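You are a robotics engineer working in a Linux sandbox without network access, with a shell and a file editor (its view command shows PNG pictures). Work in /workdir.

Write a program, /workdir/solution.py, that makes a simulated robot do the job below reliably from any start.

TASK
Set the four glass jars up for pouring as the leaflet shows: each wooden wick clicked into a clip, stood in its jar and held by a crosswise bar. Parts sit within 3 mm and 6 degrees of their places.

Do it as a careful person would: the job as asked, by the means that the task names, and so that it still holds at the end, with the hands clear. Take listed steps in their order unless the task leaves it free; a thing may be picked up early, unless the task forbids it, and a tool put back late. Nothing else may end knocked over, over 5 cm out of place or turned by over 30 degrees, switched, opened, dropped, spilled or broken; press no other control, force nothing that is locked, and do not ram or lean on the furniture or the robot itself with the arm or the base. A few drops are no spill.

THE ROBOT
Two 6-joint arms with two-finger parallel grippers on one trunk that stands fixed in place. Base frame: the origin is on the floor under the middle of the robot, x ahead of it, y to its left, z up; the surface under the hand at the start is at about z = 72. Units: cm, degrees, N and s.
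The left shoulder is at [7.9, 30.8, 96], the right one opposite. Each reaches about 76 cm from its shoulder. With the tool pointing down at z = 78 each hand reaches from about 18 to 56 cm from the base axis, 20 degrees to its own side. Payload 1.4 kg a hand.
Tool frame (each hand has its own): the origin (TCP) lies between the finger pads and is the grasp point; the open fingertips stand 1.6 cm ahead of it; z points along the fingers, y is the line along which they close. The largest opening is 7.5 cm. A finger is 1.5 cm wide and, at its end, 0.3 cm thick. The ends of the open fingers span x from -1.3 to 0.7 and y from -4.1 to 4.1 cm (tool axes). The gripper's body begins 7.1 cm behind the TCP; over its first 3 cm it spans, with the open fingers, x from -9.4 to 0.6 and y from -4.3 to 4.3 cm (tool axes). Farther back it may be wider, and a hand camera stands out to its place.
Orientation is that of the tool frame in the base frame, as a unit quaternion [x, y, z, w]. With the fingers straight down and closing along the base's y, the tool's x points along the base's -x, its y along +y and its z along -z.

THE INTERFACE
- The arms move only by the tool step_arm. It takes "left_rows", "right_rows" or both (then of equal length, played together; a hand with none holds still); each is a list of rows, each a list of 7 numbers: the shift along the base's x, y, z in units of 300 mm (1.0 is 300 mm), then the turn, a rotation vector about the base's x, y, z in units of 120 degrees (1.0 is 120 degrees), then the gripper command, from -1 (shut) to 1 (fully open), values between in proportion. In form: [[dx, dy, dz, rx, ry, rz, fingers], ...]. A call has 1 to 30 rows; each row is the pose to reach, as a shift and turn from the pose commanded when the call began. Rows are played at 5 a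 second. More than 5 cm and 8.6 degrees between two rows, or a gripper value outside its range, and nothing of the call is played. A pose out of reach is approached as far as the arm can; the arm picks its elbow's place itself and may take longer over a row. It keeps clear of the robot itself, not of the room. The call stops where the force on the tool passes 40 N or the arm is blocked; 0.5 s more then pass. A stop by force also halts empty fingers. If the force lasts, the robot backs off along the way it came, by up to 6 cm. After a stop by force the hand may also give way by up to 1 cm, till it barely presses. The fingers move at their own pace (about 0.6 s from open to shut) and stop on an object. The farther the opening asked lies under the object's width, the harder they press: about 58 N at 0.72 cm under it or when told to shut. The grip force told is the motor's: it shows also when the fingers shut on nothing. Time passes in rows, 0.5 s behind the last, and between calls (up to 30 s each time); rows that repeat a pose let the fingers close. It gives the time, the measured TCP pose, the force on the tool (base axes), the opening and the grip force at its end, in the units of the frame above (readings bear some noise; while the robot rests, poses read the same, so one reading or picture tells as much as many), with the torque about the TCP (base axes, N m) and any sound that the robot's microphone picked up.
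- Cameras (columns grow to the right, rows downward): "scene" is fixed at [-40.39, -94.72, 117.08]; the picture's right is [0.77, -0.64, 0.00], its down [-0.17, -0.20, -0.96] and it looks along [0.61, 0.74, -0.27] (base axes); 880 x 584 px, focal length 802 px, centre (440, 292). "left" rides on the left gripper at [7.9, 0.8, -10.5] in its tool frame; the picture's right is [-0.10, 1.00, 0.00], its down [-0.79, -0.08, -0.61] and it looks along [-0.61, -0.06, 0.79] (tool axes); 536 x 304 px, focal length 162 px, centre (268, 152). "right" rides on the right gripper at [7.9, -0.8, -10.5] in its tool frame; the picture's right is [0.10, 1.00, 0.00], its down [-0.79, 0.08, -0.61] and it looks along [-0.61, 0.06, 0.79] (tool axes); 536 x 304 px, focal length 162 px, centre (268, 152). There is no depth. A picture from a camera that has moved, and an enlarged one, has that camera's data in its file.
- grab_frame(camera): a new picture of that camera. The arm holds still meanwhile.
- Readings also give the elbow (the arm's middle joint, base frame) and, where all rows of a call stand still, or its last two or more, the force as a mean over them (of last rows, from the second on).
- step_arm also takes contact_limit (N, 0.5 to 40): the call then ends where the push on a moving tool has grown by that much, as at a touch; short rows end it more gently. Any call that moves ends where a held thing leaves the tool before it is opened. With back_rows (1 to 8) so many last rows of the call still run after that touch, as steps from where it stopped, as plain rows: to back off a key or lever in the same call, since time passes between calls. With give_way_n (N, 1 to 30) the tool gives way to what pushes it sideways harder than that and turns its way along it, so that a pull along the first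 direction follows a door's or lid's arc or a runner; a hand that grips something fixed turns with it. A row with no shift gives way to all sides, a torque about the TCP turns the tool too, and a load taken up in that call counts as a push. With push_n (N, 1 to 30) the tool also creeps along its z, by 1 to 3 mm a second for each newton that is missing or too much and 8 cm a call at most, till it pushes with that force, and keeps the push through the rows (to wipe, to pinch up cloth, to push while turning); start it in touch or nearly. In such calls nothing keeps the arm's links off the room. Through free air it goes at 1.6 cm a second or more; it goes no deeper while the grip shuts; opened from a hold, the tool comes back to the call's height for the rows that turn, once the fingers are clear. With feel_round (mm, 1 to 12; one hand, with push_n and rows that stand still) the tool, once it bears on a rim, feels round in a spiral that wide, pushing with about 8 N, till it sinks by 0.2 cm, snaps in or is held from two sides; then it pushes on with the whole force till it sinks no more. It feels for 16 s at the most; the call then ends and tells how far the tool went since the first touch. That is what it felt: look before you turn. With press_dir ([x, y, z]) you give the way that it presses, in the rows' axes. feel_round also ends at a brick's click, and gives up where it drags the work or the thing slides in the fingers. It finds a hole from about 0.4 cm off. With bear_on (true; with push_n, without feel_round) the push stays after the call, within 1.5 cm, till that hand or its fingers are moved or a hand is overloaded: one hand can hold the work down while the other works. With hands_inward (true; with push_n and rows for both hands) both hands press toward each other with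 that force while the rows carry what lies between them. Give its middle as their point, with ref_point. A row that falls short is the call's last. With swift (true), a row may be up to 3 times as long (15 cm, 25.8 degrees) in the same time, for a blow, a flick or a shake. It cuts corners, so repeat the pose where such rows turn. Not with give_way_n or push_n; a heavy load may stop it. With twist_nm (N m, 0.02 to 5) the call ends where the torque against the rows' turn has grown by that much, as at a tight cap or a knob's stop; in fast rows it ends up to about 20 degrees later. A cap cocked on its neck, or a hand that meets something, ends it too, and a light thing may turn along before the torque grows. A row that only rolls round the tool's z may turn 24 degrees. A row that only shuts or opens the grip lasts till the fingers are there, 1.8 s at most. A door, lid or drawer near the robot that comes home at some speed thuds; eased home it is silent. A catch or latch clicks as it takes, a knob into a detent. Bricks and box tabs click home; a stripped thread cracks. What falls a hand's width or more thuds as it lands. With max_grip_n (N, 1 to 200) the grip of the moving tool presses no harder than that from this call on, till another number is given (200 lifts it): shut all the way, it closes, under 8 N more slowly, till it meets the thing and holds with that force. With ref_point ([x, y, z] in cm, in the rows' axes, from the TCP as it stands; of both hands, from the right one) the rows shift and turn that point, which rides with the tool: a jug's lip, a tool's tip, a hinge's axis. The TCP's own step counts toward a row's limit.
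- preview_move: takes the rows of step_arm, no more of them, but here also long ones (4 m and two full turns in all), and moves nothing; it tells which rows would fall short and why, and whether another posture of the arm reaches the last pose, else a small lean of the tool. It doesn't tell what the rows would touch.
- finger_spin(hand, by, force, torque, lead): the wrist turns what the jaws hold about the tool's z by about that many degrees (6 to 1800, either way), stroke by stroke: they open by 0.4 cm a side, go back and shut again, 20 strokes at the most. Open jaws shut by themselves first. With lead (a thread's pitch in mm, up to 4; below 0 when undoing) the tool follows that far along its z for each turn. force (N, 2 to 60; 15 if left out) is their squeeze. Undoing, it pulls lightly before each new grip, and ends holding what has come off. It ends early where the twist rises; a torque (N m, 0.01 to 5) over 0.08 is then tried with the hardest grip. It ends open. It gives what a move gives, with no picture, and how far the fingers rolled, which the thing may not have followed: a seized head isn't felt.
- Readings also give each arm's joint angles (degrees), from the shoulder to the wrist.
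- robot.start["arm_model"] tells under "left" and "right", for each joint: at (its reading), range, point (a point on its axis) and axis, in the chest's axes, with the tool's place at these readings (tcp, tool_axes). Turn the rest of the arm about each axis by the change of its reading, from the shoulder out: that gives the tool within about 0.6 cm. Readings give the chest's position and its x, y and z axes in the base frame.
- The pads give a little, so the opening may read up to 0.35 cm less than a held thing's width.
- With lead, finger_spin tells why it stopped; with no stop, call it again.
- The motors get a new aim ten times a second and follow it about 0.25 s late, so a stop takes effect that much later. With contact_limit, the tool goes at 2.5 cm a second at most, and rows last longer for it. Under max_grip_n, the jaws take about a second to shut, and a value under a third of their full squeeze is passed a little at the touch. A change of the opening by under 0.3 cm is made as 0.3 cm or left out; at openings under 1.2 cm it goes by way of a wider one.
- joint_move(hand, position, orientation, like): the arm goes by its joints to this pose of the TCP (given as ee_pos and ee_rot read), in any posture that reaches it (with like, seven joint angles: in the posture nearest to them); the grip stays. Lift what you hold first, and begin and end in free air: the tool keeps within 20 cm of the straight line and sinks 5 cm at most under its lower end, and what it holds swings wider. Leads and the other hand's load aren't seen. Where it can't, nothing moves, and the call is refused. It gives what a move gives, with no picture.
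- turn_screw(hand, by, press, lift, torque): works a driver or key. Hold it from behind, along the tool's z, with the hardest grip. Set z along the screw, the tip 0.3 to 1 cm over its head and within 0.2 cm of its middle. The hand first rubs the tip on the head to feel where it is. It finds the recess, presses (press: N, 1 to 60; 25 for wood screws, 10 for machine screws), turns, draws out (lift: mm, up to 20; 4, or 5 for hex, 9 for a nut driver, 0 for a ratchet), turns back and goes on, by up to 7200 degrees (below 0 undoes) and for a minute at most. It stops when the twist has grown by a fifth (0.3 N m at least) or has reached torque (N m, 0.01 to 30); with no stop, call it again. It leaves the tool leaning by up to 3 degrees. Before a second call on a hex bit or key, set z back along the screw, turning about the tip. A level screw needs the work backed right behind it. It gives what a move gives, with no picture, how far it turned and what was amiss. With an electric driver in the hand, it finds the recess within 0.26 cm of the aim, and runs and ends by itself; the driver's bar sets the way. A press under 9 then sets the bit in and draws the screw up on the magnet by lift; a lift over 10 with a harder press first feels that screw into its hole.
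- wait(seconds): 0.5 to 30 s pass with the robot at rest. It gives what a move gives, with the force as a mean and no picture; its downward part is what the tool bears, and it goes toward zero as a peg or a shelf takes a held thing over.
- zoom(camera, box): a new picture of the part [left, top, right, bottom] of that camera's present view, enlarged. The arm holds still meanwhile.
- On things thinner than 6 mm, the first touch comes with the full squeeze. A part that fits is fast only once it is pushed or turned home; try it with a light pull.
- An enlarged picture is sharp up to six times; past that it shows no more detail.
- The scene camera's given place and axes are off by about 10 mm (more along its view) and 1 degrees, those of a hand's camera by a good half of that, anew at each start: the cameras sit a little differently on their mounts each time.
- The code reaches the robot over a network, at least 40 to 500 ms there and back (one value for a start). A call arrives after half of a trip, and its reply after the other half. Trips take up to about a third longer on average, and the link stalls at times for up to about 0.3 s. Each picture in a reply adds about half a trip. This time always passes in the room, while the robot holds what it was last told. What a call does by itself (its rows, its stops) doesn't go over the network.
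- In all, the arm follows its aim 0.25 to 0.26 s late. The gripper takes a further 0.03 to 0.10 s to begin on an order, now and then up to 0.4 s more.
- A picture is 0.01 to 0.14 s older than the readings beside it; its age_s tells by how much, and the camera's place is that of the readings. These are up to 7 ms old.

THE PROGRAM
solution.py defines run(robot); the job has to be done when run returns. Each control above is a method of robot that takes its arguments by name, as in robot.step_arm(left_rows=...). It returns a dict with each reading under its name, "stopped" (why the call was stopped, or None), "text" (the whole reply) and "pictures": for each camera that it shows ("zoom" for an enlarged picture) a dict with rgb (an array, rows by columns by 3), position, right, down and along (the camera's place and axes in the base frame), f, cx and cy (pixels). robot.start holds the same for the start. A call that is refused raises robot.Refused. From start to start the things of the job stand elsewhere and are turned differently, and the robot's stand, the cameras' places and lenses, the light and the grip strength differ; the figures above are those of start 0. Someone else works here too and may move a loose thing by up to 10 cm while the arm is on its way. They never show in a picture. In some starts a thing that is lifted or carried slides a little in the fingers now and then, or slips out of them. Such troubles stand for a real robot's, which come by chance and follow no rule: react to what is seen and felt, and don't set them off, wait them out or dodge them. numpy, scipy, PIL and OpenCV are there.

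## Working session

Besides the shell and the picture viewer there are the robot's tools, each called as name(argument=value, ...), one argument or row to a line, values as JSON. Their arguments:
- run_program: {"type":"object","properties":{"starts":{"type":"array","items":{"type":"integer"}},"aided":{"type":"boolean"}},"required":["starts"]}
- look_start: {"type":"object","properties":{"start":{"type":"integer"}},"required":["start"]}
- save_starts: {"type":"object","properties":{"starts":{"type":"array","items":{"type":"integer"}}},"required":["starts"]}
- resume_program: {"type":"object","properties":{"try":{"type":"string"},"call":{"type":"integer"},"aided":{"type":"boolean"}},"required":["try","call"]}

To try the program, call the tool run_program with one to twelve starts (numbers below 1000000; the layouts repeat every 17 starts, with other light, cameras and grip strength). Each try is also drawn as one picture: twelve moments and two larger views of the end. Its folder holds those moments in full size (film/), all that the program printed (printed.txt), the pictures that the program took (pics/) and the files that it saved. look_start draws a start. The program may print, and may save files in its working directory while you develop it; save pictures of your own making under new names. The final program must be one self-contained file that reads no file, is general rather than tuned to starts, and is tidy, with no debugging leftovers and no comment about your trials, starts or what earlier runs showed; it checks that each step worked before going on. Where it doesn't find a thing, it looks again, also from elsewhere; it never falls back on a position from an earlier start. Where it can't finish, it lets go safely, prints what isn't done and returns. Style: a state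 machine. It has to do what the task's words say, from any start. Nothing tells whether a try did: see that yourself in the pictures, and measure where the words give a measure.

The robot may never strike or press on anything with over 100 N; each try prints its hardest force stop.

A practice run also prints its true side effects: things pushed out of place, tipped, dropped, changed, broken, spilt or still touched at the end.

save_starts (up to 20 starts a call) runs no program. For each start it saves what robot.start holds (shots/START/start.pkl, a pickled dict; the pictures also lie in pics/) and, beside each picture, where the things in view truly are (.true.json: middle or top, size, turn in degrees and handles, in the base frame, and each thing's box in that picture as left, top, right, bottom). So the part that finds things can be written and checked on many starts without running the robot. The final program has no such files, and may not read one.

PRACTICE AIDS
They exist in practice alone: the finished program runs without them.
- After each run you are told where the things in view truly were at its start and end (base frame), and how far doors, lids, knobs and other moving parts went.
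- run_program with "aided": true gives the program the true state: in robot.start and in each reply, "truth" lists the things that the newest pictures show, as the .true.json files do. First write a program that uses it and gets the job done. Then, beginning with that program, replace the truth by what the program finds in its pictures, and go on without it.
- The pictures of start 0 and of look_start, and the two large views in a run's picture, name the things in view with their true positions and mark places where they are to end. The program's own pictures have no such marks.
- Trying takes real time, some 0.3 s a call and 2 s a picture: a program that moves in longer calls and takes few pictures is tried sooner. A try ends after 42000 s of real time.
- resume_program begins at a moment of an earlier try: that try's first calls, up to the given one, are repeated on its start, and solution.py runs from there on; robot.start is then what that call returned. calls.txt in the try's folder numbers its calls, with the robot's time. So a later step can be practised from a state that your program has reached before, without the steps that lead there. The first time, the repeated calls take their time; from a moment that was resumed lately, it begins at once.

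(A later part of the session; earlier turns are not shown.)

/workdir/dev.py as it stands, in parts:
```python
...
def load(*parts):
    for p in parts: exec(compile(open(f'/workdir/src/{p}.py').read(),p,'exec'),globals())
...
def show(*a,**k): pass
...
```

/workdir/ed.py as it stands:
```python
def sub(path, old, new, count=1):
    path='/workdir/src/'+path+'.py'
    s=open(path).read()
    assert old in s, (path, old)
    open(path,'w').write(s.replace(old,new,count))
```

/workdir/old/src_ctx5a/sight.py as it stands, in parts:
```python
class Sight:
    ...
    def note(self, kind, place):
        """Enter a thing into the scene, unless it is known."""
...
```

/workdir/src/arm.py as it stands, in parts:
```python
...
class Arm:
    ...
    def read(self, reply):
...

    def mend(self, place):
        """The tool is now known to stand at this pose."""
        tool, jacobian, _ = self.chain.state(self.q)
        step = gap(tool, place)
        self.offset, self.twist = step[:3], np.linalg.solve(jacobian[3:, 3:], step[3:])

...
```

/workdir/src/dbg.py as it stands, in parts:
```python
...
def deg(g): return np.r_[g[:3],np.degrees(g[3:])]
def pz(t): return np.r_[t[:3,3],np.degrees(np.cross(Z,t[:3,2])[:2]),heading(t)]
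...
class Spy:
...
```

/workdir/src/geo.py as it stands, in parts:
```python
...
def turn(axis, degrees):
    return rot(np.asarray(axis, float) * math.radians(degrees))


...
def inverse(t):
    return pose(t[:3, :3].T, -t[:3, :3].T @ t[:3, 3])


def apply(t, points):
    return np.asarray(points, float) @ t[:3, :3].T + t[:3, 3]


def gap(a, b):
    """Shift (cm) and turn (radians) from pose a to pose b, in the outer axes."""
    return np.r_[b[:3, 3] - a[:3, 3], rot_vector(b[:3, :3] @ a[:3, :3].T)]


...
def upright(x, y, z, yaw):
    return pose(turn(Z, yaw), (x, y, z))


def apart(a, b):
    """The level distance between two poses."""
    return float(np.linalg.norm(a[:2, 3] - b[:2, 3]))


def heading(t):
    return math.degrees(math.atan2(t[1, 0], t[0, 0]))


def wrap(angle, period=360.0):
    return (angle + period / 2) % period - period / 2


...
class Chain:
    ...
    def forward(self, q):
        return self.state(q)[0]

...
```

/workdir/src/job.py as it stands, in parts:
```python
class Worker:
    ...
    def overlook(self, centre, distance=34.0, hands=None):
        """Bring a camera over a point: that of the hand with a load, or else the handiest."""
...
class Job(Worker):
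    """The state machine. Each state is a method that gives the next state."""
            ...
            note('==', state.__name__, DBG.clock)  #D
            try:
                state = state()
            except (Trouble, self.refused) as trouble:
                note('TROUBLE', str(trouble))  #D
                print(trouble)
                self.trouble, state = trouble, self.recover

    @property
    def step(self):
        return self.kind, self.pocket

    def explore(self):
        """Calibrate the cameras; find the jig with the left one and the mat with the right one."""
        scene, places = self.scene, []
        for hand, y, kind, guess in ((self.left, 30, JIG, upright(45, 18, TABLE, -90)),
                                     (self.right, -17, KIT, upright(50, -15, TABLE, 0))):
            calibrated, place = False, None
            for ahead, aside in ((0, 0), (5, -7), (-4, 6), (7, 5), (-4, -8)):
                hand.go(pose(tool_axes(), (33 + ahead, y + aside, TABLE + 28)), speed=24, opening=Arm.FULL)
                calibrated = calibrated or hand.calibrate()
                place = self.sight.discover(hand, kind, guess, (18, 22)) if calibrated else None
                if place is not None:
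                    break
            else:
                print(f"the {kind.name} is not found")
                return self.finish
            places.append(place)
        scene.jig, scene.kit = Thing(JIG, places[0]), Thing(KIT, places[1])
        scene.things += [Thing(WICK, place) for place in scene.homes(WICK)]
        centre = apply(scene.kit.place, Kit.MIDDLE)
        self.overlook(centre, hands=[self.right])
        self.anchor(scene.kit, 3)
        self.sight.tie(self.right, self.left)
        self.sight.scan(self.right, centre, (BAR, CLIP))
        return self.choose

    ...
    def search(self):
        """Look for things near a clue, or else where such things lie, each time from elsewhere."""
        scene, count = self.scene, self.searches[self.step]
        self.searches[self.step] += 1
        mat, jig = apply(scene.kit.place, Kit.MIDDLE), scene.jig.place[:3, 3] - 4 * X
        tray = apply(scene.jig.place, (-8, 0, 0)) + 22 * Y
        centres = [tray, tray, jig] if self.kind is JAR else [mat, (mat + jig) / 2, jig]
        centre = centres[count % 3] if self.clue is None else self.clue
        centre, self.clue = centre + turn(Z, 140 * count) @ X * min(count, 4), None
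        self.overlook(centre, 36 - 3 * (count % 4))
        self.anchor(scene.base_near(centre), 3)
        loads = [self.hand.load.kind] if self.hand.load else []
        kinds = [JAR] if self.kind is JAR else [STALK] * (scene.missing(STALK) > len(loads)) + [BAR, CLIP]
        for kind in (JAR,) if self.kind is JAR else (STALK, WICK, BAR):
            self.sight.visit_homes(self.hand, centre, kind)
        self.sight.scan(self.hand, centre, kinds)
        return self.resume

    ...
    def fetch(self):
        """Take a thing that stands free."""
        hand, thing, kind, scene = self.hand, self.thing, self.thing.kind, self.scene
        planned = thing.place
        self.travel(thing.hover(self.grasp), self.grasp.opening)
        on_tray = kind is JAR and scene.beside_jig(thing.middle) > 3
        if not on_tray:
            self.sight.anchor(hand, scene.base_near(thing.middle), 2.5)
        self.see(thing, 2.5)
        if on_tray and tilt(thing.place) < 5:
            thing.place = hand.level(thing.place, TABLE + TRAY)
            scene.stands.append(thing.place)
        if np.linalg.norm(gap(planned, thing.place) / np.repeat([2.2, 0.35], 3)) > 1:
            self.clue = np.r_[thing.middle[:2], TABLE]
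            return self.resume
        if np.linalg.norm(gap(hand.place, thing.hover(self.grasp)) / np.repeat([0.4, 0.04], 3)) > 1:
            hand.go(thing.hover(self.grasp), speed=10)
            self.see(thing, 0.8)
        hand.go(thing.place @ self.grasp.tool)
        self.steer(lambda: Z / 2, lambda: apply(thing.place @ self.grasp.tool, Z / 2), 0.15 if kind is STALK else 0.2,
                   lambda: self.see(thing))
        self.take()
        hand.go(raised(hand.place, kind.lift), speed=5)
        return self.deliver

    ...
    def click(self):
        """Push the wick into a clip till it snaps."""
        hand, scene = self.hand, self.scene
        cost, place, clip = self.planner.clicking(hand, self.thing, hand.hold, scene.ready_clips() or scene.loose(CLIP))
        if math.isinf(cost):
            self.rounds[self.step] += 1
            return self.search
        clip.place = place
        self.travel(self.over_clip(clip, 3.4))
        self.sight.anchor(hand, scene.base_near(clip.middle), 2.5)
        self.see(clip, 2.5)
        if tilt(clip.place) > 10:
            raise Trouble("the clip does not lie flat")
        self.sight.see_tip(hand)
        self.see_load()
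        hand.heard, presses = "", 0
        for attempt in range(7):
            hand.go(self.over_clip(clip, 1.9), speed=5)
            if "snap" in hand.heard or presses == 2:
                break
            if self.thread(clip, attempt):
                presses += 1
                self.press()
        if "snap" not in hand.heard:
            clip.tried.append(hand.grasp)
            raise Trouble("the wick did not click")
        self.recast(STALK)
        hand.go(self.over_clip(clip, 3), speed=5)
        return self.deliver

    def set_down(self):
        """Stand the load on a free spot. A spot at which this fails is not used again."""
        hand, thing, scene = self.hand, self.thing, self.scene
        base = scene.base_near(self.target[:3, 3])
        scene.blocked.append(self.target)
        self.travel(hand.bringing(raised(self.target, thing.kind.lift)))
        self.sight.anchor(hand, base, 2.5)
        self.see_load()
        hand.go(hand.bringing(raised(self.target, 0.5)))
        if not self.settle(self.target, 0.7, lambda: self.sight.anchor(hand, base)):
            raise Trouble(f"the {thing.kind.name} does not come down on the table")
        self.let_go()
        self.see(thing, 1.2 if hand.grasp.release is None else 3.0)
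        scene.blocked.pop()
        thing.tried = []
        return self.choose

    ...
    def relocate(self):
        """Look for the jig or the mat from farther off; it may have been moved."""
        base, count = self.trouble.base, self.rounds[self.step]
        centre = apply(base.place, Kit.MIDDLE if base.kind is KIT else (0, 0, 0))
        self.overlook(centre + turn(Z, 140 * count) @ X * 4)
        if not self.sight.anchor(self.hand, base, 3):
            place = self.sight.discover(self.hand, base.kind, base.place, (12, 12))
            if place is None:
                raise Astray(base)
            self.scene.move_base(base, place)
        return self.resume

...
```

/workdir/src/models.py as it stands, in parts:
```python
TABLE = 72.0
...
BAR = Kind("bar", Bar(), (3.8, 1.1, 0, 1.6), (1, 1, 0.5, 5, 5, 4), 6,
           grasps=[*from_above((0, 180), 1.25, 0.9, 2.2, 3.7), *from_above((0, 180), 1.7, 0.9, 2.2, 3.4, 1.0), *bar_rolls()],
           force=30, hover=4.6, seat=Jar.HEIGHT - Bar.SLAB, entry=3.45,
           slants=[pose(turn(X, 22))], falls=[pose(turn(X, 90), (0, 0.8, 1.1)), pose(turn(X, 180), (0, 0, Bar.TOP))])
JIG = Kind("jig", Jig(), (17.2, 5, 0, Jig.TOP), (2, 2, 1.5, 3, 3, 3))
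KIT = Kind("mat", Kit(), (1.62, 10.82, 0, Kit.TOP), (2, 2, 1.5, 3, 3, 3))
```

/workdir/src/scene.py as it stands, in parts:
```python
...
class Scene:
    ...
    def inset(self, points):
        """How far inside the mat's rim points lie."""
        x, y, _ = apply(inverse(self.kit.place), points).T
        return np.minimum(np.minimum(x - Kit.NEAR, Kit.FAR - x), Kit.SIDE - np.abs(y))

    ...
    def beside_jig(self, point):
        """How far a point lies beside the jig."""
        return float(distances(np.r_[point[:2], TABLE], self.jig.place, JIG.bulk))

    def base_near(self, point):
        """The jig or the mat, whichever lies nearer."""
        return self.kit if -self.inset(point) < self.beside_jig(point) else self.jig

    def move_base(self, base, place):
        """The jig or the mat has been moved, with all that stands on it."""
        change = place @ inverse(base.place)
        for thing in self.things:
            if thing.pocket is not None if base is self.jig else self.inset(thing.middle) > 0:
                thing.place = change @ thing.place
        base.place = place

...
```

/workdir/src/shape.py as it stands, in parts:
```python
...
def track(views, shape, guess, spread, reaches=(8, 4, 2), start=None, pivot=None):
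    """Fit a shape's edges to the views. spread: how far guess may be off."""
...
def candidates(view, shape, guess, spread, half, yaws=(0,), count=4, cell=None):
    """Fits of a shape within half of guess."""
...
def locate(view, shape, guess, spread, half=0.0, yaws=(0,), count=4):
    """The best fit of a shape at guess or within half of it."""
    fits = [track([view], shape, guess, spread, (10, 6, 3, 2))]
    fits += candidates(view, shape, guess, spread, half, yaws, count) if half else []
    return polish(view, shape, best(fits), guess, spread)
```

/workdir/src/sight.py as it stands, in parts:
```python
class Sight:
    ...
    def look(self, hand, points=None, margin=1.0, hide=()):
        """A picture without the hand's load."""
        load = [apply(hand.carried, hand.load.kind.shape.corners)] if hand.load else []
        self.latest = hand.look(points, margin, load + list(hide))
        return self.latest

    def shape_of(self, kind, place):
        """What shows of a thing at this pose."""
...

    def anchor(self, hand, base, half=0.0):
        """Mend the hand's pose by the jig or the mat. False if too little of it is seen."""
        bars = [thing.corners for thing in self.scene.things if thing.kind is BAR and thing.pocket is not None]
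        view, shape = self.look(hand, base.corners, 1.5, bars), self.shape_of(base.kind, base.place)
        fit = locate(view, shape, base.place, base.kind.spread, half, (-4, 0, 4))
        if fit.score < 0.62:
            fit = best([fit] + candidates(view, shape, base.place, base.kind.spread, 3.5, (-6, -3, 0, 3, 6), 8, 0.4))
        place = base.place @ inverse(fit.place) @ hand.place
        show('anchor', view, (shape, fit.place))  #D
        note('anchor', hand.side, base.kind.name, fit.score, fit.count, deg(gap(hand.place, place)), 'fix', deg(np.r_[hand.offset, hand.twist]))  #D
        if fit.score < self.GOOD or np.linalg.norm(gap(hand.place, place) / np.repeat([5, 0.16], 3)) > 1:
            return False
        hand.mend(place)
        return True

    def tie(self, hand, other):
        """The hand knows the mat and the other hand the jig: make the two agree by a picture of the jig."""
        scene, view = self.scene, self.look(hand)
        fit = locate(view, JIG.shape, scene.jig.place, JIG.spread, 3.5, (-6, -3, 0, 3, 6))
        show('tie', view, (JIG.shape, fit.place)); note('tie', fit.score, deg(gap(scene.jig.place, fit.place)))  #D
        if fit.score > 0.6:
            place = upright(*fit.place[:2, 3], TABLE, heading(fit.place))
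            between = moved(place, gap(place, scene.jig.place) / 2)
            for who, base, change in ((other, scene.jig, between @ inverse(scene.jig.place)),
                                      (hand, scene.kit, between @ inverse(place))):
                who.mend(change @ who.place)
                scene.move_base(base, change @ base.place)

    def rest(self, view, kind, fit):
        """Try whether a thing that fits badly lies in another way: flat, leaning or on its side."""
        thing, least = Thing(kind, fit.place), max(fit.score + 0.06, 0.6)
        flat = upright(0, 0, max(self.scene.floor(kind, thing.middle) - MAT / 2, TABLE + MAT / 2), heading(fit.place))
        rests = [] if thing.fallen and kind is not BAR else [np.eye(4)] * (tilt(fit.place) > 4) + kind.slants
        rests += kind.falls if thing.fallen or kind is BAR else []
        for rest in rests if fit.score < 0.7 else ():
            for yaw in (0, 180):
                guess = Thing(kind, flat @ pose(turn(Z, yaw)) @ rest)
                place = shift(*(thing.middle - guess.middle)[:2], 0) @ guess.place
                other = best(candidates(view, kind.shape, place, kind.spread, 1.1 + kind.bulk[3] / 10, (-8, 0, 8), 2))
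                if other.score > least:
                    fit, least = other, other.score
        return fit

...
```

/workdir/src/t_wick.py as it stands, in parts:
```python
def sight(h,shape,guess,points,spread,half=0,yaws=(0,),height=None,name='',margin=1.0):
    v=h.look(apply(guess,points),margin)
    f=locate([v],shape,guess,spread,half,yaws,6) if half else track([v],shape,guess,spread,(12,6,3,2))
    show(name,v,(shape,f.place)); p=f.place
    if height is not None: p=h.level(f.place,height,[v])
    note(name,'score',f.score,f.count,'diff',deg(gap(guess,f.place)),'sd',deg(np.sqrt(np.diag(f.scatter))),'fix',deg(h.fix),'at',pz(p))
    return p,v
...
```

```bash
cd /workdir && python - <<'E'
from ed import sub
s=open('src/sight.py').read()
i=s.index('    def anchor(self, hand, base, half=0.0):'); j=s.index('    def tie(')
s=s[:i]+'''    def anchor(self, hand, base, half=0.0):
        """Mend the hand's pose by the jig or the mat. False if too little of it is seen.

        Both have a repeating pattern, so a fit must be the better the farther it would move the hand.
        """
        def mended(fit):
            return base.place @ inverse(fit.place) @ hand.place

        def worth(fit):
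            step, offset = gap(hand.place, mended(fit)), gap(hand.chain.forward(hand.q), mended(fit))[:3]
            likely = np.linalg.norm(offset) < 4.8 and np.linalg.norm(step[3:]) < 0.14
            return likely * fit.score - 0.04 * max(np.linalg.norm(step[:3]) - 1, 0)

        fronts = [thing.corners for thing in self.scene.things
                  if thing.pocket is not None and (thing.kind is BAR or base.kind is KIT)]
        view, shape = self.look(hand, base.corners, 1.5, fronts), self.shape_of(base.kind, base.place)
        fits = [locate(view, shape, base.place, base.kind.spread, wide, (-4, 0, 4)) for wide in {0.0, half}]
        if max(map(worth, fits)) < 0.6:
            fits += candidates(view, shape, base.place, base.kind.spread, 4.0, (-6, -3, 0, 3, 6), 8, 0.4)
        fit = max(fits, key=worth)
        show('anchor', view, (shape, fit.place))  #D
        note('anchor', hand.side, base.kind.name, fit.score, fit.count, deg(gap(hand.place, mended(fit))), 'fix', deg(np.r_[hand.offset, hand.twist]))  #D
        if worth(fit) < 0.5:
            return False
        hand.mend(mended(fit))
        return True

    def orient(self, hand, point, half=0.0):
        """Mend the hand's pose by what lies nearer to a point, the jig or the mat, or else by the other."""
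        return any(self.anchor(hand, base, half) for base in self.scene.bases(point))

'''+s[j:]
open('src/sight.py','w').write(s)
sub('scene','''    def base_near(self, point):
        """The jig or the mat, whichever lies nearer."""
        return self.kit if -self.inset(point) < self.beside_jig(point) else self.jig
''','''    def bases(self, point):
        """The jig and the mat, the nearer one first."""
        return (self.kit, self.jig) if -self.inset(point) < self.beside_jig(point) else (self.jig, self.kit)
''')
sub('job','self.anchor(scene.base_near(centre), 3)','self.anchor(scene.bases(centre)[0], 3)')
sub('job','self.sight.anchor(hand, scene.base_near(thing.middle), 2.5)','self.sight.orient(hand, thing.middle, 2.5)')
sub('job','self.sight.anchor(hand, scene.base_near(clip.middle), 2.5)','self.sight.orient(hand, clip.middle, 2.5)')
sub('job','''        hand, thing, scene = self.hand, self.thing, self.scene
        base = scene.base_near(self.target[:3, 3])
''','''        hand, thing, scene, point = self.hand, self.thing, self.scene, self.target[:3, 3]
''')
sub('job','self.sight.anchor(hand, base, 2.5)','self.sight.orient(hand, point, 2.5)')
sub('job','lambda: self.sight.anchor(hand, base))','lambda: self.sight.orient(hand, point))')
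sub('job','''        self.overlook(centre + turn(Z, 140 * count) @ X * 4)
''','''        self.overlook(centre + turn(Z, 140 * count) @ X * 4)
        self.hand.offset = np.zeros(3)
''')
E
grep -n "base_near" src/*.py; grep -E "anchor|tie|discover" runs/024_start42/dbg.txt | awk '{print}' | grep -E "tie|discover|\[-?[3-4]\.|\s-?[3-4]\.[0-9]+ .*\] fix" | head -20 | cut -c1-170
```

```text
[1 c5] discover jig 0.8 325 [ 49.12  15.56  72.83  -1.32  -2.64 -76.53] [0.54 0.59 0.59 0.8 ]
[2 c10] discover mat 0.68 236 [ 53.24 -19.8   71.32  -1.14   1.43   2.51] [0.36 0.42 0.47 0.68]
[4 c13] tie 0.81 [-3.11 -1.5  -0.    0.3   0.17 -3.46]
[23 c37] anchor left jig 0.8 96 [ 3.4   2.08 -0.13  0.36 -0.02  0.13] fix [-2.51 -0.17 -0.41  2.85  3.01 -1.76]
[32 c59] anchor left jig 0.78 357 [-3.53 -2.12  0.45 -0.29 -1.26  0.18] fix [ 1.26  1.82 -0.59  3.59  2.92 -1.81]
[50 c89] anchor left jig 0.77 343 [-3.01 -1.8   0.15  0.21 -0.43  0.01] fix [ 0.74  1.56 -0.24  3.07  2.13 -1.46]
[159 c304] anchor left mat 0.67 270 [ 3.75 -0.06  0.02 -1.9  -0.18  0.22] fix [-1.63  0.65 -0.29  3.57  3.25 -1.69]
[202 c393] anchor right jig 0.79 226 [-2.25  0.91 -0.11  3.02 -0.15  0.24] fix [ 2.07  0.39  0.28  0.02 -0.74 -2.5 ]
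[252 c494] anchor right jig 0.78 310 [-3.29  1.76 -0.03  0.26 -0.24  0.07] fix [ 3.61 -0.54  0.26 -2.36 -1.72 -1.86]
[316 c611] anchor left mat 0.56 194 [ 3.41  0.38 -0.27  0.82  1.22  1.1 ] fix [-1.64  0.62 -0.33  3.51  3.14 -1.79]
[345 c670] anchor left mat 0.66 211 [ 3.44  0.39 -0.38  0.82 -0.05 -0.25] fix [-0.94  1.09 -0.47  3.68  2.8  -1.67]
```

```bash
cd /workdir && python - <<'E'
from ed import sub
s=open('src/sight.py').read()
i=s.index('    def tie('); j=s.index('    def rest(')
s=s[:i]+'''    def tie(self, hand, other, post):
        """The hand knows the mat; the other hand has found the jig from the point post. Make the two agree.

        A hand's place is read well, but not its turn, so the line between the two hands tells how all is turned.
        """
        scene, view = self.scene, self.look(hand)
        fit = locate(view, JIG.shape, scene.jig.place, JIG.spread, 5.0, range(-9, 10, 3), 6)
        flat = upright(*fit.place[:2, 3], TABLE, heading(fit.place))
        show('tie', view, (JIG.shape, fit.place)); note('tie', fit.score, deg(gap(scene.jig.place, fit.place)))  #D
        if fit.score > 0.6:
            place = track([view], JIG.shape, flat, (2, 2, 0.02, 0.05, 0.05, 3), (6, 3, 2), fit.place).place
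            agree = scene.jig.place @ inverse(upright(*place[:2, 3], TABLE, heading(place)))
            seen, read = (between(post, point) for point in (apply(agree, hand.place[:3, 3]), hand.told[:3, 3]))
            swing = read @ inverse(seen)
            note('swing', pz(swing), 'left over', gap(swing @ agree @ hand.place, hand.told)[:3])  #D
            for who, base, change in ((other, scene.jig, swing), (hand, scene.kit, swing @ agree)):
                who.mend(change @ who.place)
                scene.move_base(base, change @ base.place)

'''+s[j:]
open('src/sight.py','w').write(s)
sub('sight','''            step, offset = gap(hand.place, mended(fit)), gap(hand.chain.forward(hand.q), mended(fit))[:3]
            likely = np.linalg.norm(offset) < 4.8 and np.linalg.norm(step[3:]) < 0.14''','''            step = gap(hand.place, mended(fit))
            likely = apart(hand.told, mended(fit)) < 5.5 and np.linalg.norm(step[3:]) < 0.14''')
sub('arm','''    def mend(self, place):''','''    @property
    def told(self):
        """The pose of the tool by the motors alone."""
        return self.chain.forward(self.q)

    def mend(self, place):''')
sub('geo','''def wrap(''','''def between(a, b):
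    """The pose on the floor that lies midway between two points and heads from the first to the second."""
    return upright(*(a + b)[:2] / 2, 0, math.degrees(math.atan2(b[1] - a[1], b[0] - a[0])))


def wrap(''')
sub('job','''            places.append(place)
        scene.jig''','''            places.append(place)
        post = self.left.told[:3, 3]
        scene.jig''')
sub('job','self.sight.tie(self.right, self.left)','''note('before', pz(scene.jig.place), pz(scene.kit.place))  #D
        self.sight.tie(self.right, self.left, post)
        note('after', pz(scene.jig.place), pz(scene.kit.place))  #D''')
E
cat > src/t_tie.py <<'E'
def run(robot):
    robot=Spy(robot); j=Job(robot); j.sight.scan=lambda *a:None; j.explore()
    for t in robot.start['truth']:
        if any(k in t['name'] for k in ('jig','rack','mat')): note('truth',t)
E
cat build.sh; python - <<'E'
import json,glob
f=glob.glob('/workdir/shots/0/pics/*scene*.true.json')[0]; d=json.load(open(f)); print(json.dumps(d)[:1800])
E
```

```text
#!/bin/bash
# ./build.sh [extra parts]  : debug build;   ./build.sh final : stripped build
cd /workdir; P="geo arm view shape models hand scene sight job"
if [ "$1" = final ]; then for p in $P; do grep -v '#D$' src/$p.py; done > solution.py
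else for p in $P dbg "$@"; do cat src/$p.py; done > solution.py; fi
python3 -m py_compile solution.py
{"time_s": 0.0, "things": [{"name": "pouring jig", "centre": [44.3, 13.1, 73.4], "size": [34.4, 10.0, 2.8], "yaw": -95.0, "tilt": 0, "foot_top_z": [72.0, 74.8], "box": [360, 285, 512, 346]}, {"name": "glass jar", "centre": [36.9, 48.6, 75.8], "size": [5.6, 5.6, 6.8], "yaw": -90.0, "tilt": 0, "foot_top_z": [72.4, 79.2], "box": [282, 247, 310, 275]}, {"name": "wick clip", "centre": [43.0, -11.4, 73.4], "size": [2.2, 1.8, 1.3], "yaw": 0.0, "tilt": 0, "foot_top_z": [72.8, 74.1], "box": [511, 344, 529, 356]}, {"name": "centring bar", "centre": [27.7, -6.7, 72.8], "size": [7.6, 2.2, 1.6], "yaw": 89.0, "tilt": 0, "foot_top_z": [72.0, 73.6]}, {"name": "glass jar", "centre": [36.9, 39.4, 75.8], "size": [5.6, 5.6, 6.8], "yaw": -90.0, "tilt": 0, "foot_top_z": [72.4, 79.2], "box": [304, 255, 334, 287]}, {"name": "wick clip", "centre": [43.0, -16.8, 73.4], "size": [2.2, 1.8, 1.3], "yaw": 0.0, "tilt": 0, "foot_top_z": [72.8, 74.1], "box": [536, 353, 555, 366]}, {"name": "centring bar", "centre": [34.7, -16.8, 73.6], "size": [7.6, 2.2, 1.6], "yaw": 0.0, "tilt": 0, "foot_top_z": [72.8, 74.4], "box": [513, 358, 529, 366]}, {"name": "glass jar", "centre": [46.1, 39.4, 75.8], "size": [5.6, 5.6, 6.8], "yaw": -90.0, "tilt": 0, "foot_top_z": [72.4, 79.2], "box": [344, 248, 372, 287]}, {"name": "wick clip", "centre": [43.0, -22.2, 73.4], "size": [2.2, 1.8, 1.3], "yaw": 0.0, "tilt": 0, "foot_top_z": [72.8, 74.1], "box": [562, 363, 581, 377]}, {"name": "centring bar", "centre": [34.7, -22.2, 73.6], "size": [7.6, 2.2, 1.6], "yaw": 0.0, "tilt": 0, "foot_top_z": [72.8, 74.4], "box": [539, 368, 556, 384]}, {"name": "glass jar", "centre": [46.1, 48.6, 75.8], "size": [5.6, 5.6, 6.8], "yaw": -90.0, "tilt":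 0, "foot_top_z": [72.4, 79.2], "box": [321, 241, 348, 278]}, {"name": "wick clip", "centre": [43
```

```bash
cd /workdir && cat > src/t_tie.py <<'E'
def run(robot):
    robot=Spy(robot); j=Job(robot); j.sight.scan=lambda *a:None; j.explore()
    T=robot.start['truth']; T=T['things'] if isinstance(T,dict) else T
    for t in T:
        if any(k in t['name'] for k in ('jig','wooden')): note('truth',t['name'],t['centre'],t['yaw'])
E
./build.sh t_tie
```

```text
(no output)
```

run_program(
  starts=[42,38,40,36,43,7],
  aided=true,
)

```text
start 42: the program ran to its end; ended at 12 s after 14 calls; force stops 0; side effects: none; picture: runs/029_start42/film.png
truly, at the start (base frame, cm): pouring jig middle [46.3, 14.7, 73.4], turned -82.0 degrees; glass jar middle [41.6, 48.5, 75.8], turned -88.0 degrees; wick clip middle [48.0, -9.4, 73.4], turned 17.0 degrees; centring bar middle [34.2, -11.3, 73.2], turned 21.0 degrees; glass jar middle [41.9, 39.3, 75.8], turned -88.0 degrees; wick clip middle [46.0, -15.4, 73.4], turned -89.0 degrees; centring bar middle [39.7, -16.8, 73.6], turned 0.0 degrees; glass jar middle [51.1, 39.6, 75.8], turned -88.0 degrees; wick clip middle [48.0, -22.2, 73.4], turned 0.0 degrees; centring bar middle [39.7, -22.2, 73.6], turned 0.0 degrees; glass jar middle [49.2, 47.4, 75.8], turned 75.0 degrees; wick clip middle [38.2, -34.6, 72.6], turned -44.0 degrees; centring bar middle [39.7, -27.6, 73.6], turned 0.0 degrees; wooden wick middle [54.0, -11.3, 77.5], turned 0.0 degrees; wooden wick middle [54.0, -16.9, 77.5], turned 0.0 degrees; wooden wick middle [54.0, -22.1, 77.5], turned 0.0 degrees
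truly, at the end (base frame, cm): pouring jig middle [46.3, 14.7, 73.4], turned -82.0 degrees; glass jar middle [41.6, 48.5, 75.8], turned -88.0 degrees; wick clip middle [48.0, -9.4, 73.4], turned 17.0 degrees; centring bar middle [34.2, -11.3, 73.2], turned 21.0 degrees; glass jar middle [41.9, 39.3, 75.8], turned -88.0 degrees; wick clip middle [46.0, -15.4, 73.4], turned -89.0 degrees; centring bar middle [39.7, -16.8, 73.6], turned 0.0 degrees; glass jar middle [51.1, 39.6, 75.8], turned -88.0 degrees; wick clip middle [48.0, -22.2, 73.4], turned 0.0 degrees; centring bar middle [39.7, -22.2, 73.6], turned 0.0 degrees; glass jar middle [49.2, 47.4, 75.8], turned 75.0 degrees; wick clip middle [38.2, -34.6, 72.6], turned -44.0 degrees; centring bar middle [39.7, -27.6, 73.6], turned 0.0 degrees; wooden wick middle [54.0, -11.3, 77.5], turned 0.0 degrees; wooden wick middle [54.0, -16.9, 77.5], turned 0.0 degrees; wooden wick middle [54.0, -22.1, 77.5], turned 0.0 degrees

start 38: the program ran to its end; ended at 10 s after 14 calls; force stops 0; side effects: none; picture: runs/029_start38/film.png
truly, at the start (base frame, cm): pouring jig middle [45.7, 9.0, 73.4], turned -96.0 degrees; glass jar middle [43.1, 42.9, 75.8], turned 100.0 degrees; wick clip middle [48.8, -14.5, 73.4], turned 108.0 degrees; centring bar middle [34.4, -13.7, 73.2], turned -16.0 degrees; glass jar middle [41.9, 34.4, 75.8], turned -90.0 degrees; wick clip middle [46.7, -20.9, 73.4], turned -3.0 degrees; centring bar middle [38.5, -20.4, 73.6], turned -3.0 degrees; glass jar middle [51.1, 34.4, 75.8], turned -90.0 degrees; wick clip middle [46.4, -26.3, 73.4], turned -3.0 degrees; centring bar middle [38.1, -25.8, 73.6], turned -3.0 degrees; glass jar middle [51.1, 43.6,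 75.8], turned -90.0 degrees; wick clip middle [46.9, -32.7, 73.4], turned 31.0 degrees; centring bar middle [40.4, -34.7, 73.2], turned 138.0 degrees; wooden wick middle [53.1, -15.7, 77.5], turned -3.0 degrees; wooden wick middle [52.7, -21.3, 77.5], turned -3.0 degrees; wooden wick middle [52.4, -26.5, 77.5], turned -3.0 degrees
truly, at the end (base frame, cm): pouring jig middle [45.7, 9.0, 73.4], turned -96.0 degrees; glass jar middle [43.1, 42.9, 75.8], turned 100.0 degrees; wick clip middle [48.8, -14.5, 73.4], turned 108.0 degrees; centring bar middle [34.4, -13.7, 73.2], turned -16.0 degrees; glass jar middle [41.9, 34.4, 75.8], turned -90.0 degrees; wick clip middle [46.7, -20.9, 73.4], turned -3.0 degrees; centring bar middle [38.5, -20.4, 73.6], turned -3.0 degrees; glass jar middle [51.1, 34.4, 75.8], turned -90.0 degrees; wick clip middle [46.4, -26.3, 73.4], turned -3.0 degrees; centring bar middle [38.1, -25.8, 73.6], turned -3.0 degrees; glass jar middle [51.1, 43.6, 75.8], turned -90.0 degrees; wick clip middle [46.9, -32.7, 73.4], turned 31.0 degrees; centring bar middle [40.4, -34.7, 73.2], turned 138.0 degrees; wooden wick middle [53.1, -15.7, 77.5], turned -3.0 degrees; wooden wick middle [52.7, -21.3, 77.5], turned -3.0 degrees; wooden wick middle [52.4, -26.5, 77.5], turned -3.0 degrees

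start 40: the program ran to its end; ended at 12 s after 14 calls; force stops 0; side effects: none; picture: runs/029_start40/film.png
truly, at the start (base frame, cm): pouring jig middle [43.5, 24.9, 73.4], turned -61.0 degrees; glass jar middle [41.9, 58.6, 75.8], turned -90.0 degrees; wick clip middle [46.4, 0.6, 73.4], turned 160.0 degrees; centring bar middle [39.7, -1.4, 73.6], turned 0.0 degrees; glass jar middle [41.9, 49.4, 75.8], turned -90.0 degrees; wick clip middle [46.4, -8.4, 73.4], turned -135.0 degrees; centring bar middle [39.7, -6.8, 73.6], turned 0.0 degrees; glass jar middle [51.1, 49.4, 75.8], turned -90.0 degrees; wick clip middle [48.0, -12.2, 73.4], turned 0.0 degrees; centring bar middle [39.7, -12.2, 73.6], turned 0.0 degrees; glass jar middle [51.1, 58.6, 75.8], turned -90.0 degrees; wick clip middle [44.1, -24.3, 72.6], turned 71.0 degrees; centring bar middle [36.4, -19.6, 73.2], turned -22.0 degrees; wooden wick middle [54.0, -1.3, 77.5], turned 0.0 degrees; wooden wick middle [54.0, -6.9, 77.5], turned 0.0 degrees; wooden wick middle [54.0, -12.1, 77.5], turned 0.0 degrees
truly, at the end (base frame, cm): pouring jig middle [43.5, 24.9, 73.4], turned -61.0 degrees; glass jar middle [41.9, 58.6, 75.8], turned -90.0 degrees; wick clip middle [46.4, 0.6, 73.4], turned 160.0 degrees; centring bar middle [39.7, -1.4, 73.6], turned 0.0 degrees; glass jar middle [41.9, 49.4, 75.8], turned -90.0 degrees; wick clip middle [46.4, -8.4, 73.4], turned -135.0 degrees; centring bar middle [39.7, -6.8, 73.6], turned 0.0 degrees; glass jar middle [51.1, 49.4, 75.8], turned -90.0 degrees; wick clip middle [48.0, -12.2, 73.4], turned 0.0 degrees; centring bar middle [39.7, -12.2, 73.6], turned 0.0 degrees; glass jar middle [51.1, 58.6, 75.8], turned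 -90.0 degrees; wick clip middle [44.1, -24.3, 72.6], turned 71.0 degrees; centring bar middle [36.4, -19.6, 73.2], turned -22.0 degrees; wooden wick middle [54.0, -1.3, 77.5], turned 0.0 degrees; wooden wick middle [54.0, -6.9, 77.5], turned 0.0 degrees; wooden wick middle [54.0, -12.1, 77.5], turned 0.0 degrees

start 36: the program ran to its end; ended at 16 s after 14 calls; force stops 0; side effects: none; picture: runs/029_start36/film.png
truly, at the start (base frame, cm): pouring jig middle [44.2, 8.1, 73.4], turned 99.0 degrees; glass jar middle [41.9, 43.6, 75.8], turned -90.0 degrees; wick clip middle [47.1, -15.6, 73.4], turned -1.0 degrees; centring bar middle [38.8, -15.4, 73.6], turned -1.0 degrees; glass jar middle [41.9, 34.4, 75.8], turned -90.0 degrees; wick clip middle [47.0, -21.0, 73.4], turned -1.0 degrees; centring bar middle [38.7, -20.8, 73.6], turned -1.0 degrees; glass jar middle [49.4, 35.4, 75.8], turned 14.0 degrees; wick clip middle [46.9, -26.4, 73.4], turned -1.0 degrees; centring bar middle [38.6, -26.2, 73.6], turned -1.0 degrees; glass jar middle [51.1, 43.6, 75.8], turned -90.0 degrees; wick clip middle [51.8, -39.3, 72.6], turned 40.0 degrees; centring bar middle [38.5, -31.6, 73.6], turned -1.0 degrees; wooden wick middle [53.1, -15.6, 77.5], turned -1.0 degrees; wooden wick middle [53.0, -21.2, 77.5], turned -1.0 degrees; wooden wick middle [52.9, -26.4, 77.5], turned -1.0 degrees
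truly, at the end (base frame, cm): pouring jig middle [44.2, 8.1, 73.4], turned 99.0 degrees; glass jar middle [41.9, 43.6, 75.8], turned -90.0 degrees; wick clip middle [47.1, -15.6, 73.4], turned -1.0 degrees; centring bar middle [38.8, -15.4, 73.6], turned -1.0 degrees; glass jar middle [41.9, 34.4, 75.8], turned -90.0 degrees; wick clip middle [47.0, -21.0, 73.4], turned -1.0 degrees; centring bar middle [38.7, -20.8, 73.6], turned -1.0 degrees; glass jar middle [49.4, 35.4, 75.8], turned 14.0 degrees; wick clip middle [46.9, -26.4, 73.4], turned -1.0 degrees; centring bar middle [38.6, -26.2, 73.6], turned -1.0 degrees; glass jar middle [51.1, 43.6, 75.8], turned -90.0 degrees; wick clip middle [51.8, -39.3, 72.6], turned 40.0 degrees; centring bar middle [38.5, -31.6, 73.6], turned -1.0 degrees; wooden wick middle [53.1, -15.6, 77.5], turned -1.0 degrees; wooden wick middle [53.0, -21.2, 77.5], turned -1.0 degrees; wooden wick middle [52.9, -26.4, 77.5], turned -1.0 degrees

start 43: the program ran to its end; ended at 12 s after 14 calls; force stops 0; side effects: none; picture: runs/029_start43/film.png
truly, at the start (base frame, cm): pouring jig middle [39.9, 16.9, 73.4], turned -98.0 degrees; glass jar middle [36.9, 53.6, 75.8], turned -90.0 degrees; wick clip middle [43.0, -6.4, 73.4], turned 0.0 degrees; centring bar middle [34.7, -6.4, 73.6], turned 0.0 degrees; glass jar middle [36.9, 44.4, 75.8], turned -90.0 degrees; wick clip middle [44.2, -12.9, 73.4], turned -48.0 degrees; centring bar middle [31.0, -12.5, 73.2], turned 4.0 degrees; glass jar middle [46.1, 44.4, 75.8], turned -90.0 degrees; wick clip middle [43.0, -17.2, 73.4], turned 0.0 degrees; centring bar middle [34.7, -17.2, 73.6], turned 0.0 degrees; glass jar middle [46.1, 53.6, 75.8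], turned -90.0 degrees; wick clip middle [36.6, -28.6, 72.6], turned -12.0 degrees; centring bar middle [28.1, -26.4, 72.8], turned -84.0 degrees; wooden wick middle [49.0, -6.3, 77.5], turned 0.0 degrees; wooden wick middle [49.0, -11.9, 77.5], turned 0.0 degrees; wooden wick middle [49.0, -17.1, 77.5], turned 0.0 degrees
truly, at the end (base frame, cm): pouring jig middle [39.9, 16.9, 73.4], turned -98.0 degrees; glass jar middle [36.9, 53.6, 75.8], turned -90.0 degrees; wick clip middle [43.0, -6.4, 73.4], turned 0.0 degrees; centring bar middle [34.7, -6.4, 73.6], turned 0.0 degrees; glass jar middle [36.9, 44.4, 75.8], turned -90.0 degrees; wick clip middle [44.2, -12.9, 73.4], turned -48.0 degrees; centring bar middle [31.0, -12.5, 73.2], turned 4.0 degrees; glass jar middle [46.1, 44.4, 75.8], turned -90.0 degrees; wick clip middle [43.0, -17.2, 73.4], turned 0.0 degrees; centring bar middle [34.7, -17.2, 73.6], turned 0.0 degrees; glass jar middle [46.1, 53.6, 75.8], turned -90.0 degrees; wick clip middle [36.6, -28.6, 72.6], turned -12.0 degrees; centring bar middle [28.1, -26.4, 72.8], turned -84.0 degrees; wooden wick middle [49.0, -6.3, 77.5], turned 0.0 degrees; wooden wick middle [49.0, -11.9, 77.5], turned 0.0 degrees; wooden wick middle [49.0, -17.1, 77.5], turned 0.0 degrees

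start 7: the program ran to its end; ended at 11 s after 14 calls; force stops 0; side effects: none; picture: runs/029_start7/film.png
truly, at the start (base frame, cm): pouring jig middle [49.4, 11.1, 73.4], turned -90.0 degrees; glass jar middle [41.9, 48.6, 75.8], turned -90.0 degrees; wick clip middle [48.0, -11.4, 73.4], turned 0.0 degrees; centring bar middle [39.1, -9.4, 73.2], turned -86.0 degrees; glass jar middle [43.3, 41.1, 75.8], turned 106.0 degrees; wick clip middle [48.0, -16.8, 73.4], turned 0.0 degrees; centring bar middle [39.7, -16.8, 73.6], turned 0.0 degrees; glass jar middle [51.1, 39.4, 75.8], turned -90.0 degrees; wick clip middle [48.0, -22.2, 73.4], turned 0.0 degrees; centring bar middle [36.8, -24.0, 73.2], turned -5.0 degrees; glass jar middle [51.1, 48.6, 75.8], turned -90.0 degrees; wick clip middle [49.7, -32.3, 72.6], turned -81.0 degrees; centring bar middle [34.9, -31.3, 73.2], turned -145.0 degrees; wooden wick middle [54.0, -11.3, 77.5], turned 0.0 degrees; wooden wick middle [54.0, -16.9, 77.5], turned 0.0 degrees; wooden wick middle [54.0, -22.1, 77.5], turned 0.0 degrees
truly, at the end (base frame, cm): pouring jig middle [49.4, 11.1, 73.4], turned -90.0 degrees; glass jar middle [41.9, 48.6, 75.8], turned -90.0 degrees; wick clip middle [48.0, -11.4, 73.4], turned 0.0 degrees; centring bar middle [39.1, -9.4, 73.2], turned -86.0 degrees; glass jar middle [43.3, 41.1, 75.8], turned 106.0 degrees; wick clip middle [48.0, -16.8, 73.4], turned 0.0 degrees; centring bar middle [39.7, -16.8, 73.6], turned 0.0 degrees; glass jar middle [51.1, 39.4, 75.8], turned -90.0 degrees; wick clip middle [48.0, -22.2, 73.4], turned 0.0 degrees; centring bar middle [36.8, -24.0, 73.2], turned -5.0 degrees; glass jar middle [51.1, 48.6, 75.8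], turned -90.0 degrees; wick clip middle [49.7, -32.3, 72.6], turned -81.0 degrees; centring bar middle [34.9, -31.3, 73.2], turned -145.0 degrees; wooden wick middle [54.0, -11.3, 77.5], turned 0.0 degrees; wooden wick middle [54.0, -16.9, 77.5], turned 0.0 degrees; wooden wick middle [54.0, -22.1, 77.5], turned 0.0 degrees
```

```bash
cd /workdir && for r in runs/029_*; do echo $r; grep -E "before|after|swing|tie|truth" $r/dbg.txt | head -6 | cut -c1-150; done
```

```text
runs/029_start36
[3 c13] before [ 44.84   8.52  72.     0.     0.   -78.99] [ 52.86 -23.2   72.     0.     0.    -2.88]
[4 c14] tie 0.83 [ 0.18  0.5  -0.1   0.29 -0.36 -3.56]
[4 c14] swing [-0.89  1.24  0.    0.    0.   -1.65] left over [-0.04  0.26  0.05]
[4 c14] after [ 44.18   8.46  72.     0.     0.   -80.64] [ 53.21 -23.36  72.     0.     0.    -0.84]
[4 c14] truth pouring jig [44.2, 8.1, 73.4] 99.0
[4 c14] truth wooden wick [53.1, -15.6, 77.5] -1.0
runs/029_start38
[3 c13] before [  44.28    8.19   72.      0.      0.   -100.52] [ 52.06 -24.81  72.     0.     0.    -5.7 ]
[4 c14] tie 0.81 [ 2.23  0.31 -0.06  0.17  0.81  1.79]
[4 c14] swing [ 2.09 -2.16  0.    0.    0.    3.84] left over [ 0.   -0.01 -0.08]
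[4 c14] after [ 45.72   8.98  72.     0.     0.   -96.68] [ 52.45 -24.04  72.     0.     0.    -3.64]
[4 c14] truth pouring jig [45.7, 9.0, 73.4] -96.0
[4 c14] truth wooden wick [53.1, -15.7, 77.5] -3.0
runs/029_start40
[3 c13] before [ 43.78  25.25  72.     0.     0.   -59.71] [53.41 -7.98 72.    0.    0.    4.21]
[4 c14] tie 0.65 [-3.56  0.49  0.05  0.58 -0.11  3.18]
[4 c14] swing [-0.84  1.1   0.    0.    0.   -1.6 ] left over [-0.02  0.16 -0.06]
[4 c14] after [ 43.62  25.12  72.     0.     0.   -61.31] [54.25 -9.59 72.    0.    0.   -0.14]
[4 c14] truth pouring jig [43.5, 24.9, 73.4] -61.0
[4 c14] truth wooden wick [54.0, -1.3, 77.5] 0.0
runs/029_start42
[3 c13] before [ 47.88  16.12  72.     0.     0.   -76.51] [ 53.96 -19.23  72.     0.     0.     2.51]
[4 c14] tie 0.83 [-3.13 -1.41 -0.04  0.29 -0.07 -3.44]
[4 c14] swing [-2.98  3.56  0.    0.    0.   -6.08] left over [ 0.02 -0.1  -0.01]
[4 c14] after [ 46.34  14.53  72.     0.     0.   -82.59] [ 54.07 -19.74  72.     0.     0.    -0.  ]
[4 c14] truth pouring jig [46.3, 14.7, 73.4] -82.0
[4 c14] truth wooden wick [54.0, -11.3, 77.5] 0.0
runs/029_start43
[3 c13] before [ 40.5   17.    72.     0.     0.   -96.87] [ 49.19 -13.62  72.     0.     0.     2.23]
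[4 c14] tie 0.86 [-1.5   0.72 -0.19  0.59 -0.76  0.92]
[4 c14] swing [-0.75  1.23  0.    0.    0.   -1.38] left over [-0.04  0.43 -0.03]
[4 c14] after [ 40.15  17.25  72.     0.     0.   -98.25] [ 49.19 -14.26  72.     0.     0.    -0.01]
[4 c14] truth pouring jig [39.9, 16.9, 73.4] -98.0
[4 c14] truth wooden wick [49.0, -6.3, 77.5] 0.0
runs/029_start7
[3 c13] before [ 49.45  11.49  72.     0.     0.   -90.56] [ 53.88 -19.6   72.     0.     0.    -3.12]
[4 c14] tie 0.83 [ 1.55 -0.11 -0.09  0.26  0.7  -2.49]
[4 c14] swing [ 0.08 -0.03  0.    0.    0.    0.18] left over [-0.01  0.08  0.11]
[4 c14] after [ 49.5   11.62  72.     0.     0.   -90.38] [ 53.92 -19.1   72.     0.     0.    -0.29]
[4 c14] truth pouring jig [49.4, 11.1, 73.4] -90.0
[4 c14] truth wooden wick [54.0, -11.3, 77.5] 0.0
```

```bash
cd /workdir && python - <<'E'
from ed import sub
sub('sight','mended(fit)) < 5.5','mended(fit)) < 4.5')
E
./build.sh && cp -r src old/src_ctx8a
```

```text
(no output)
```

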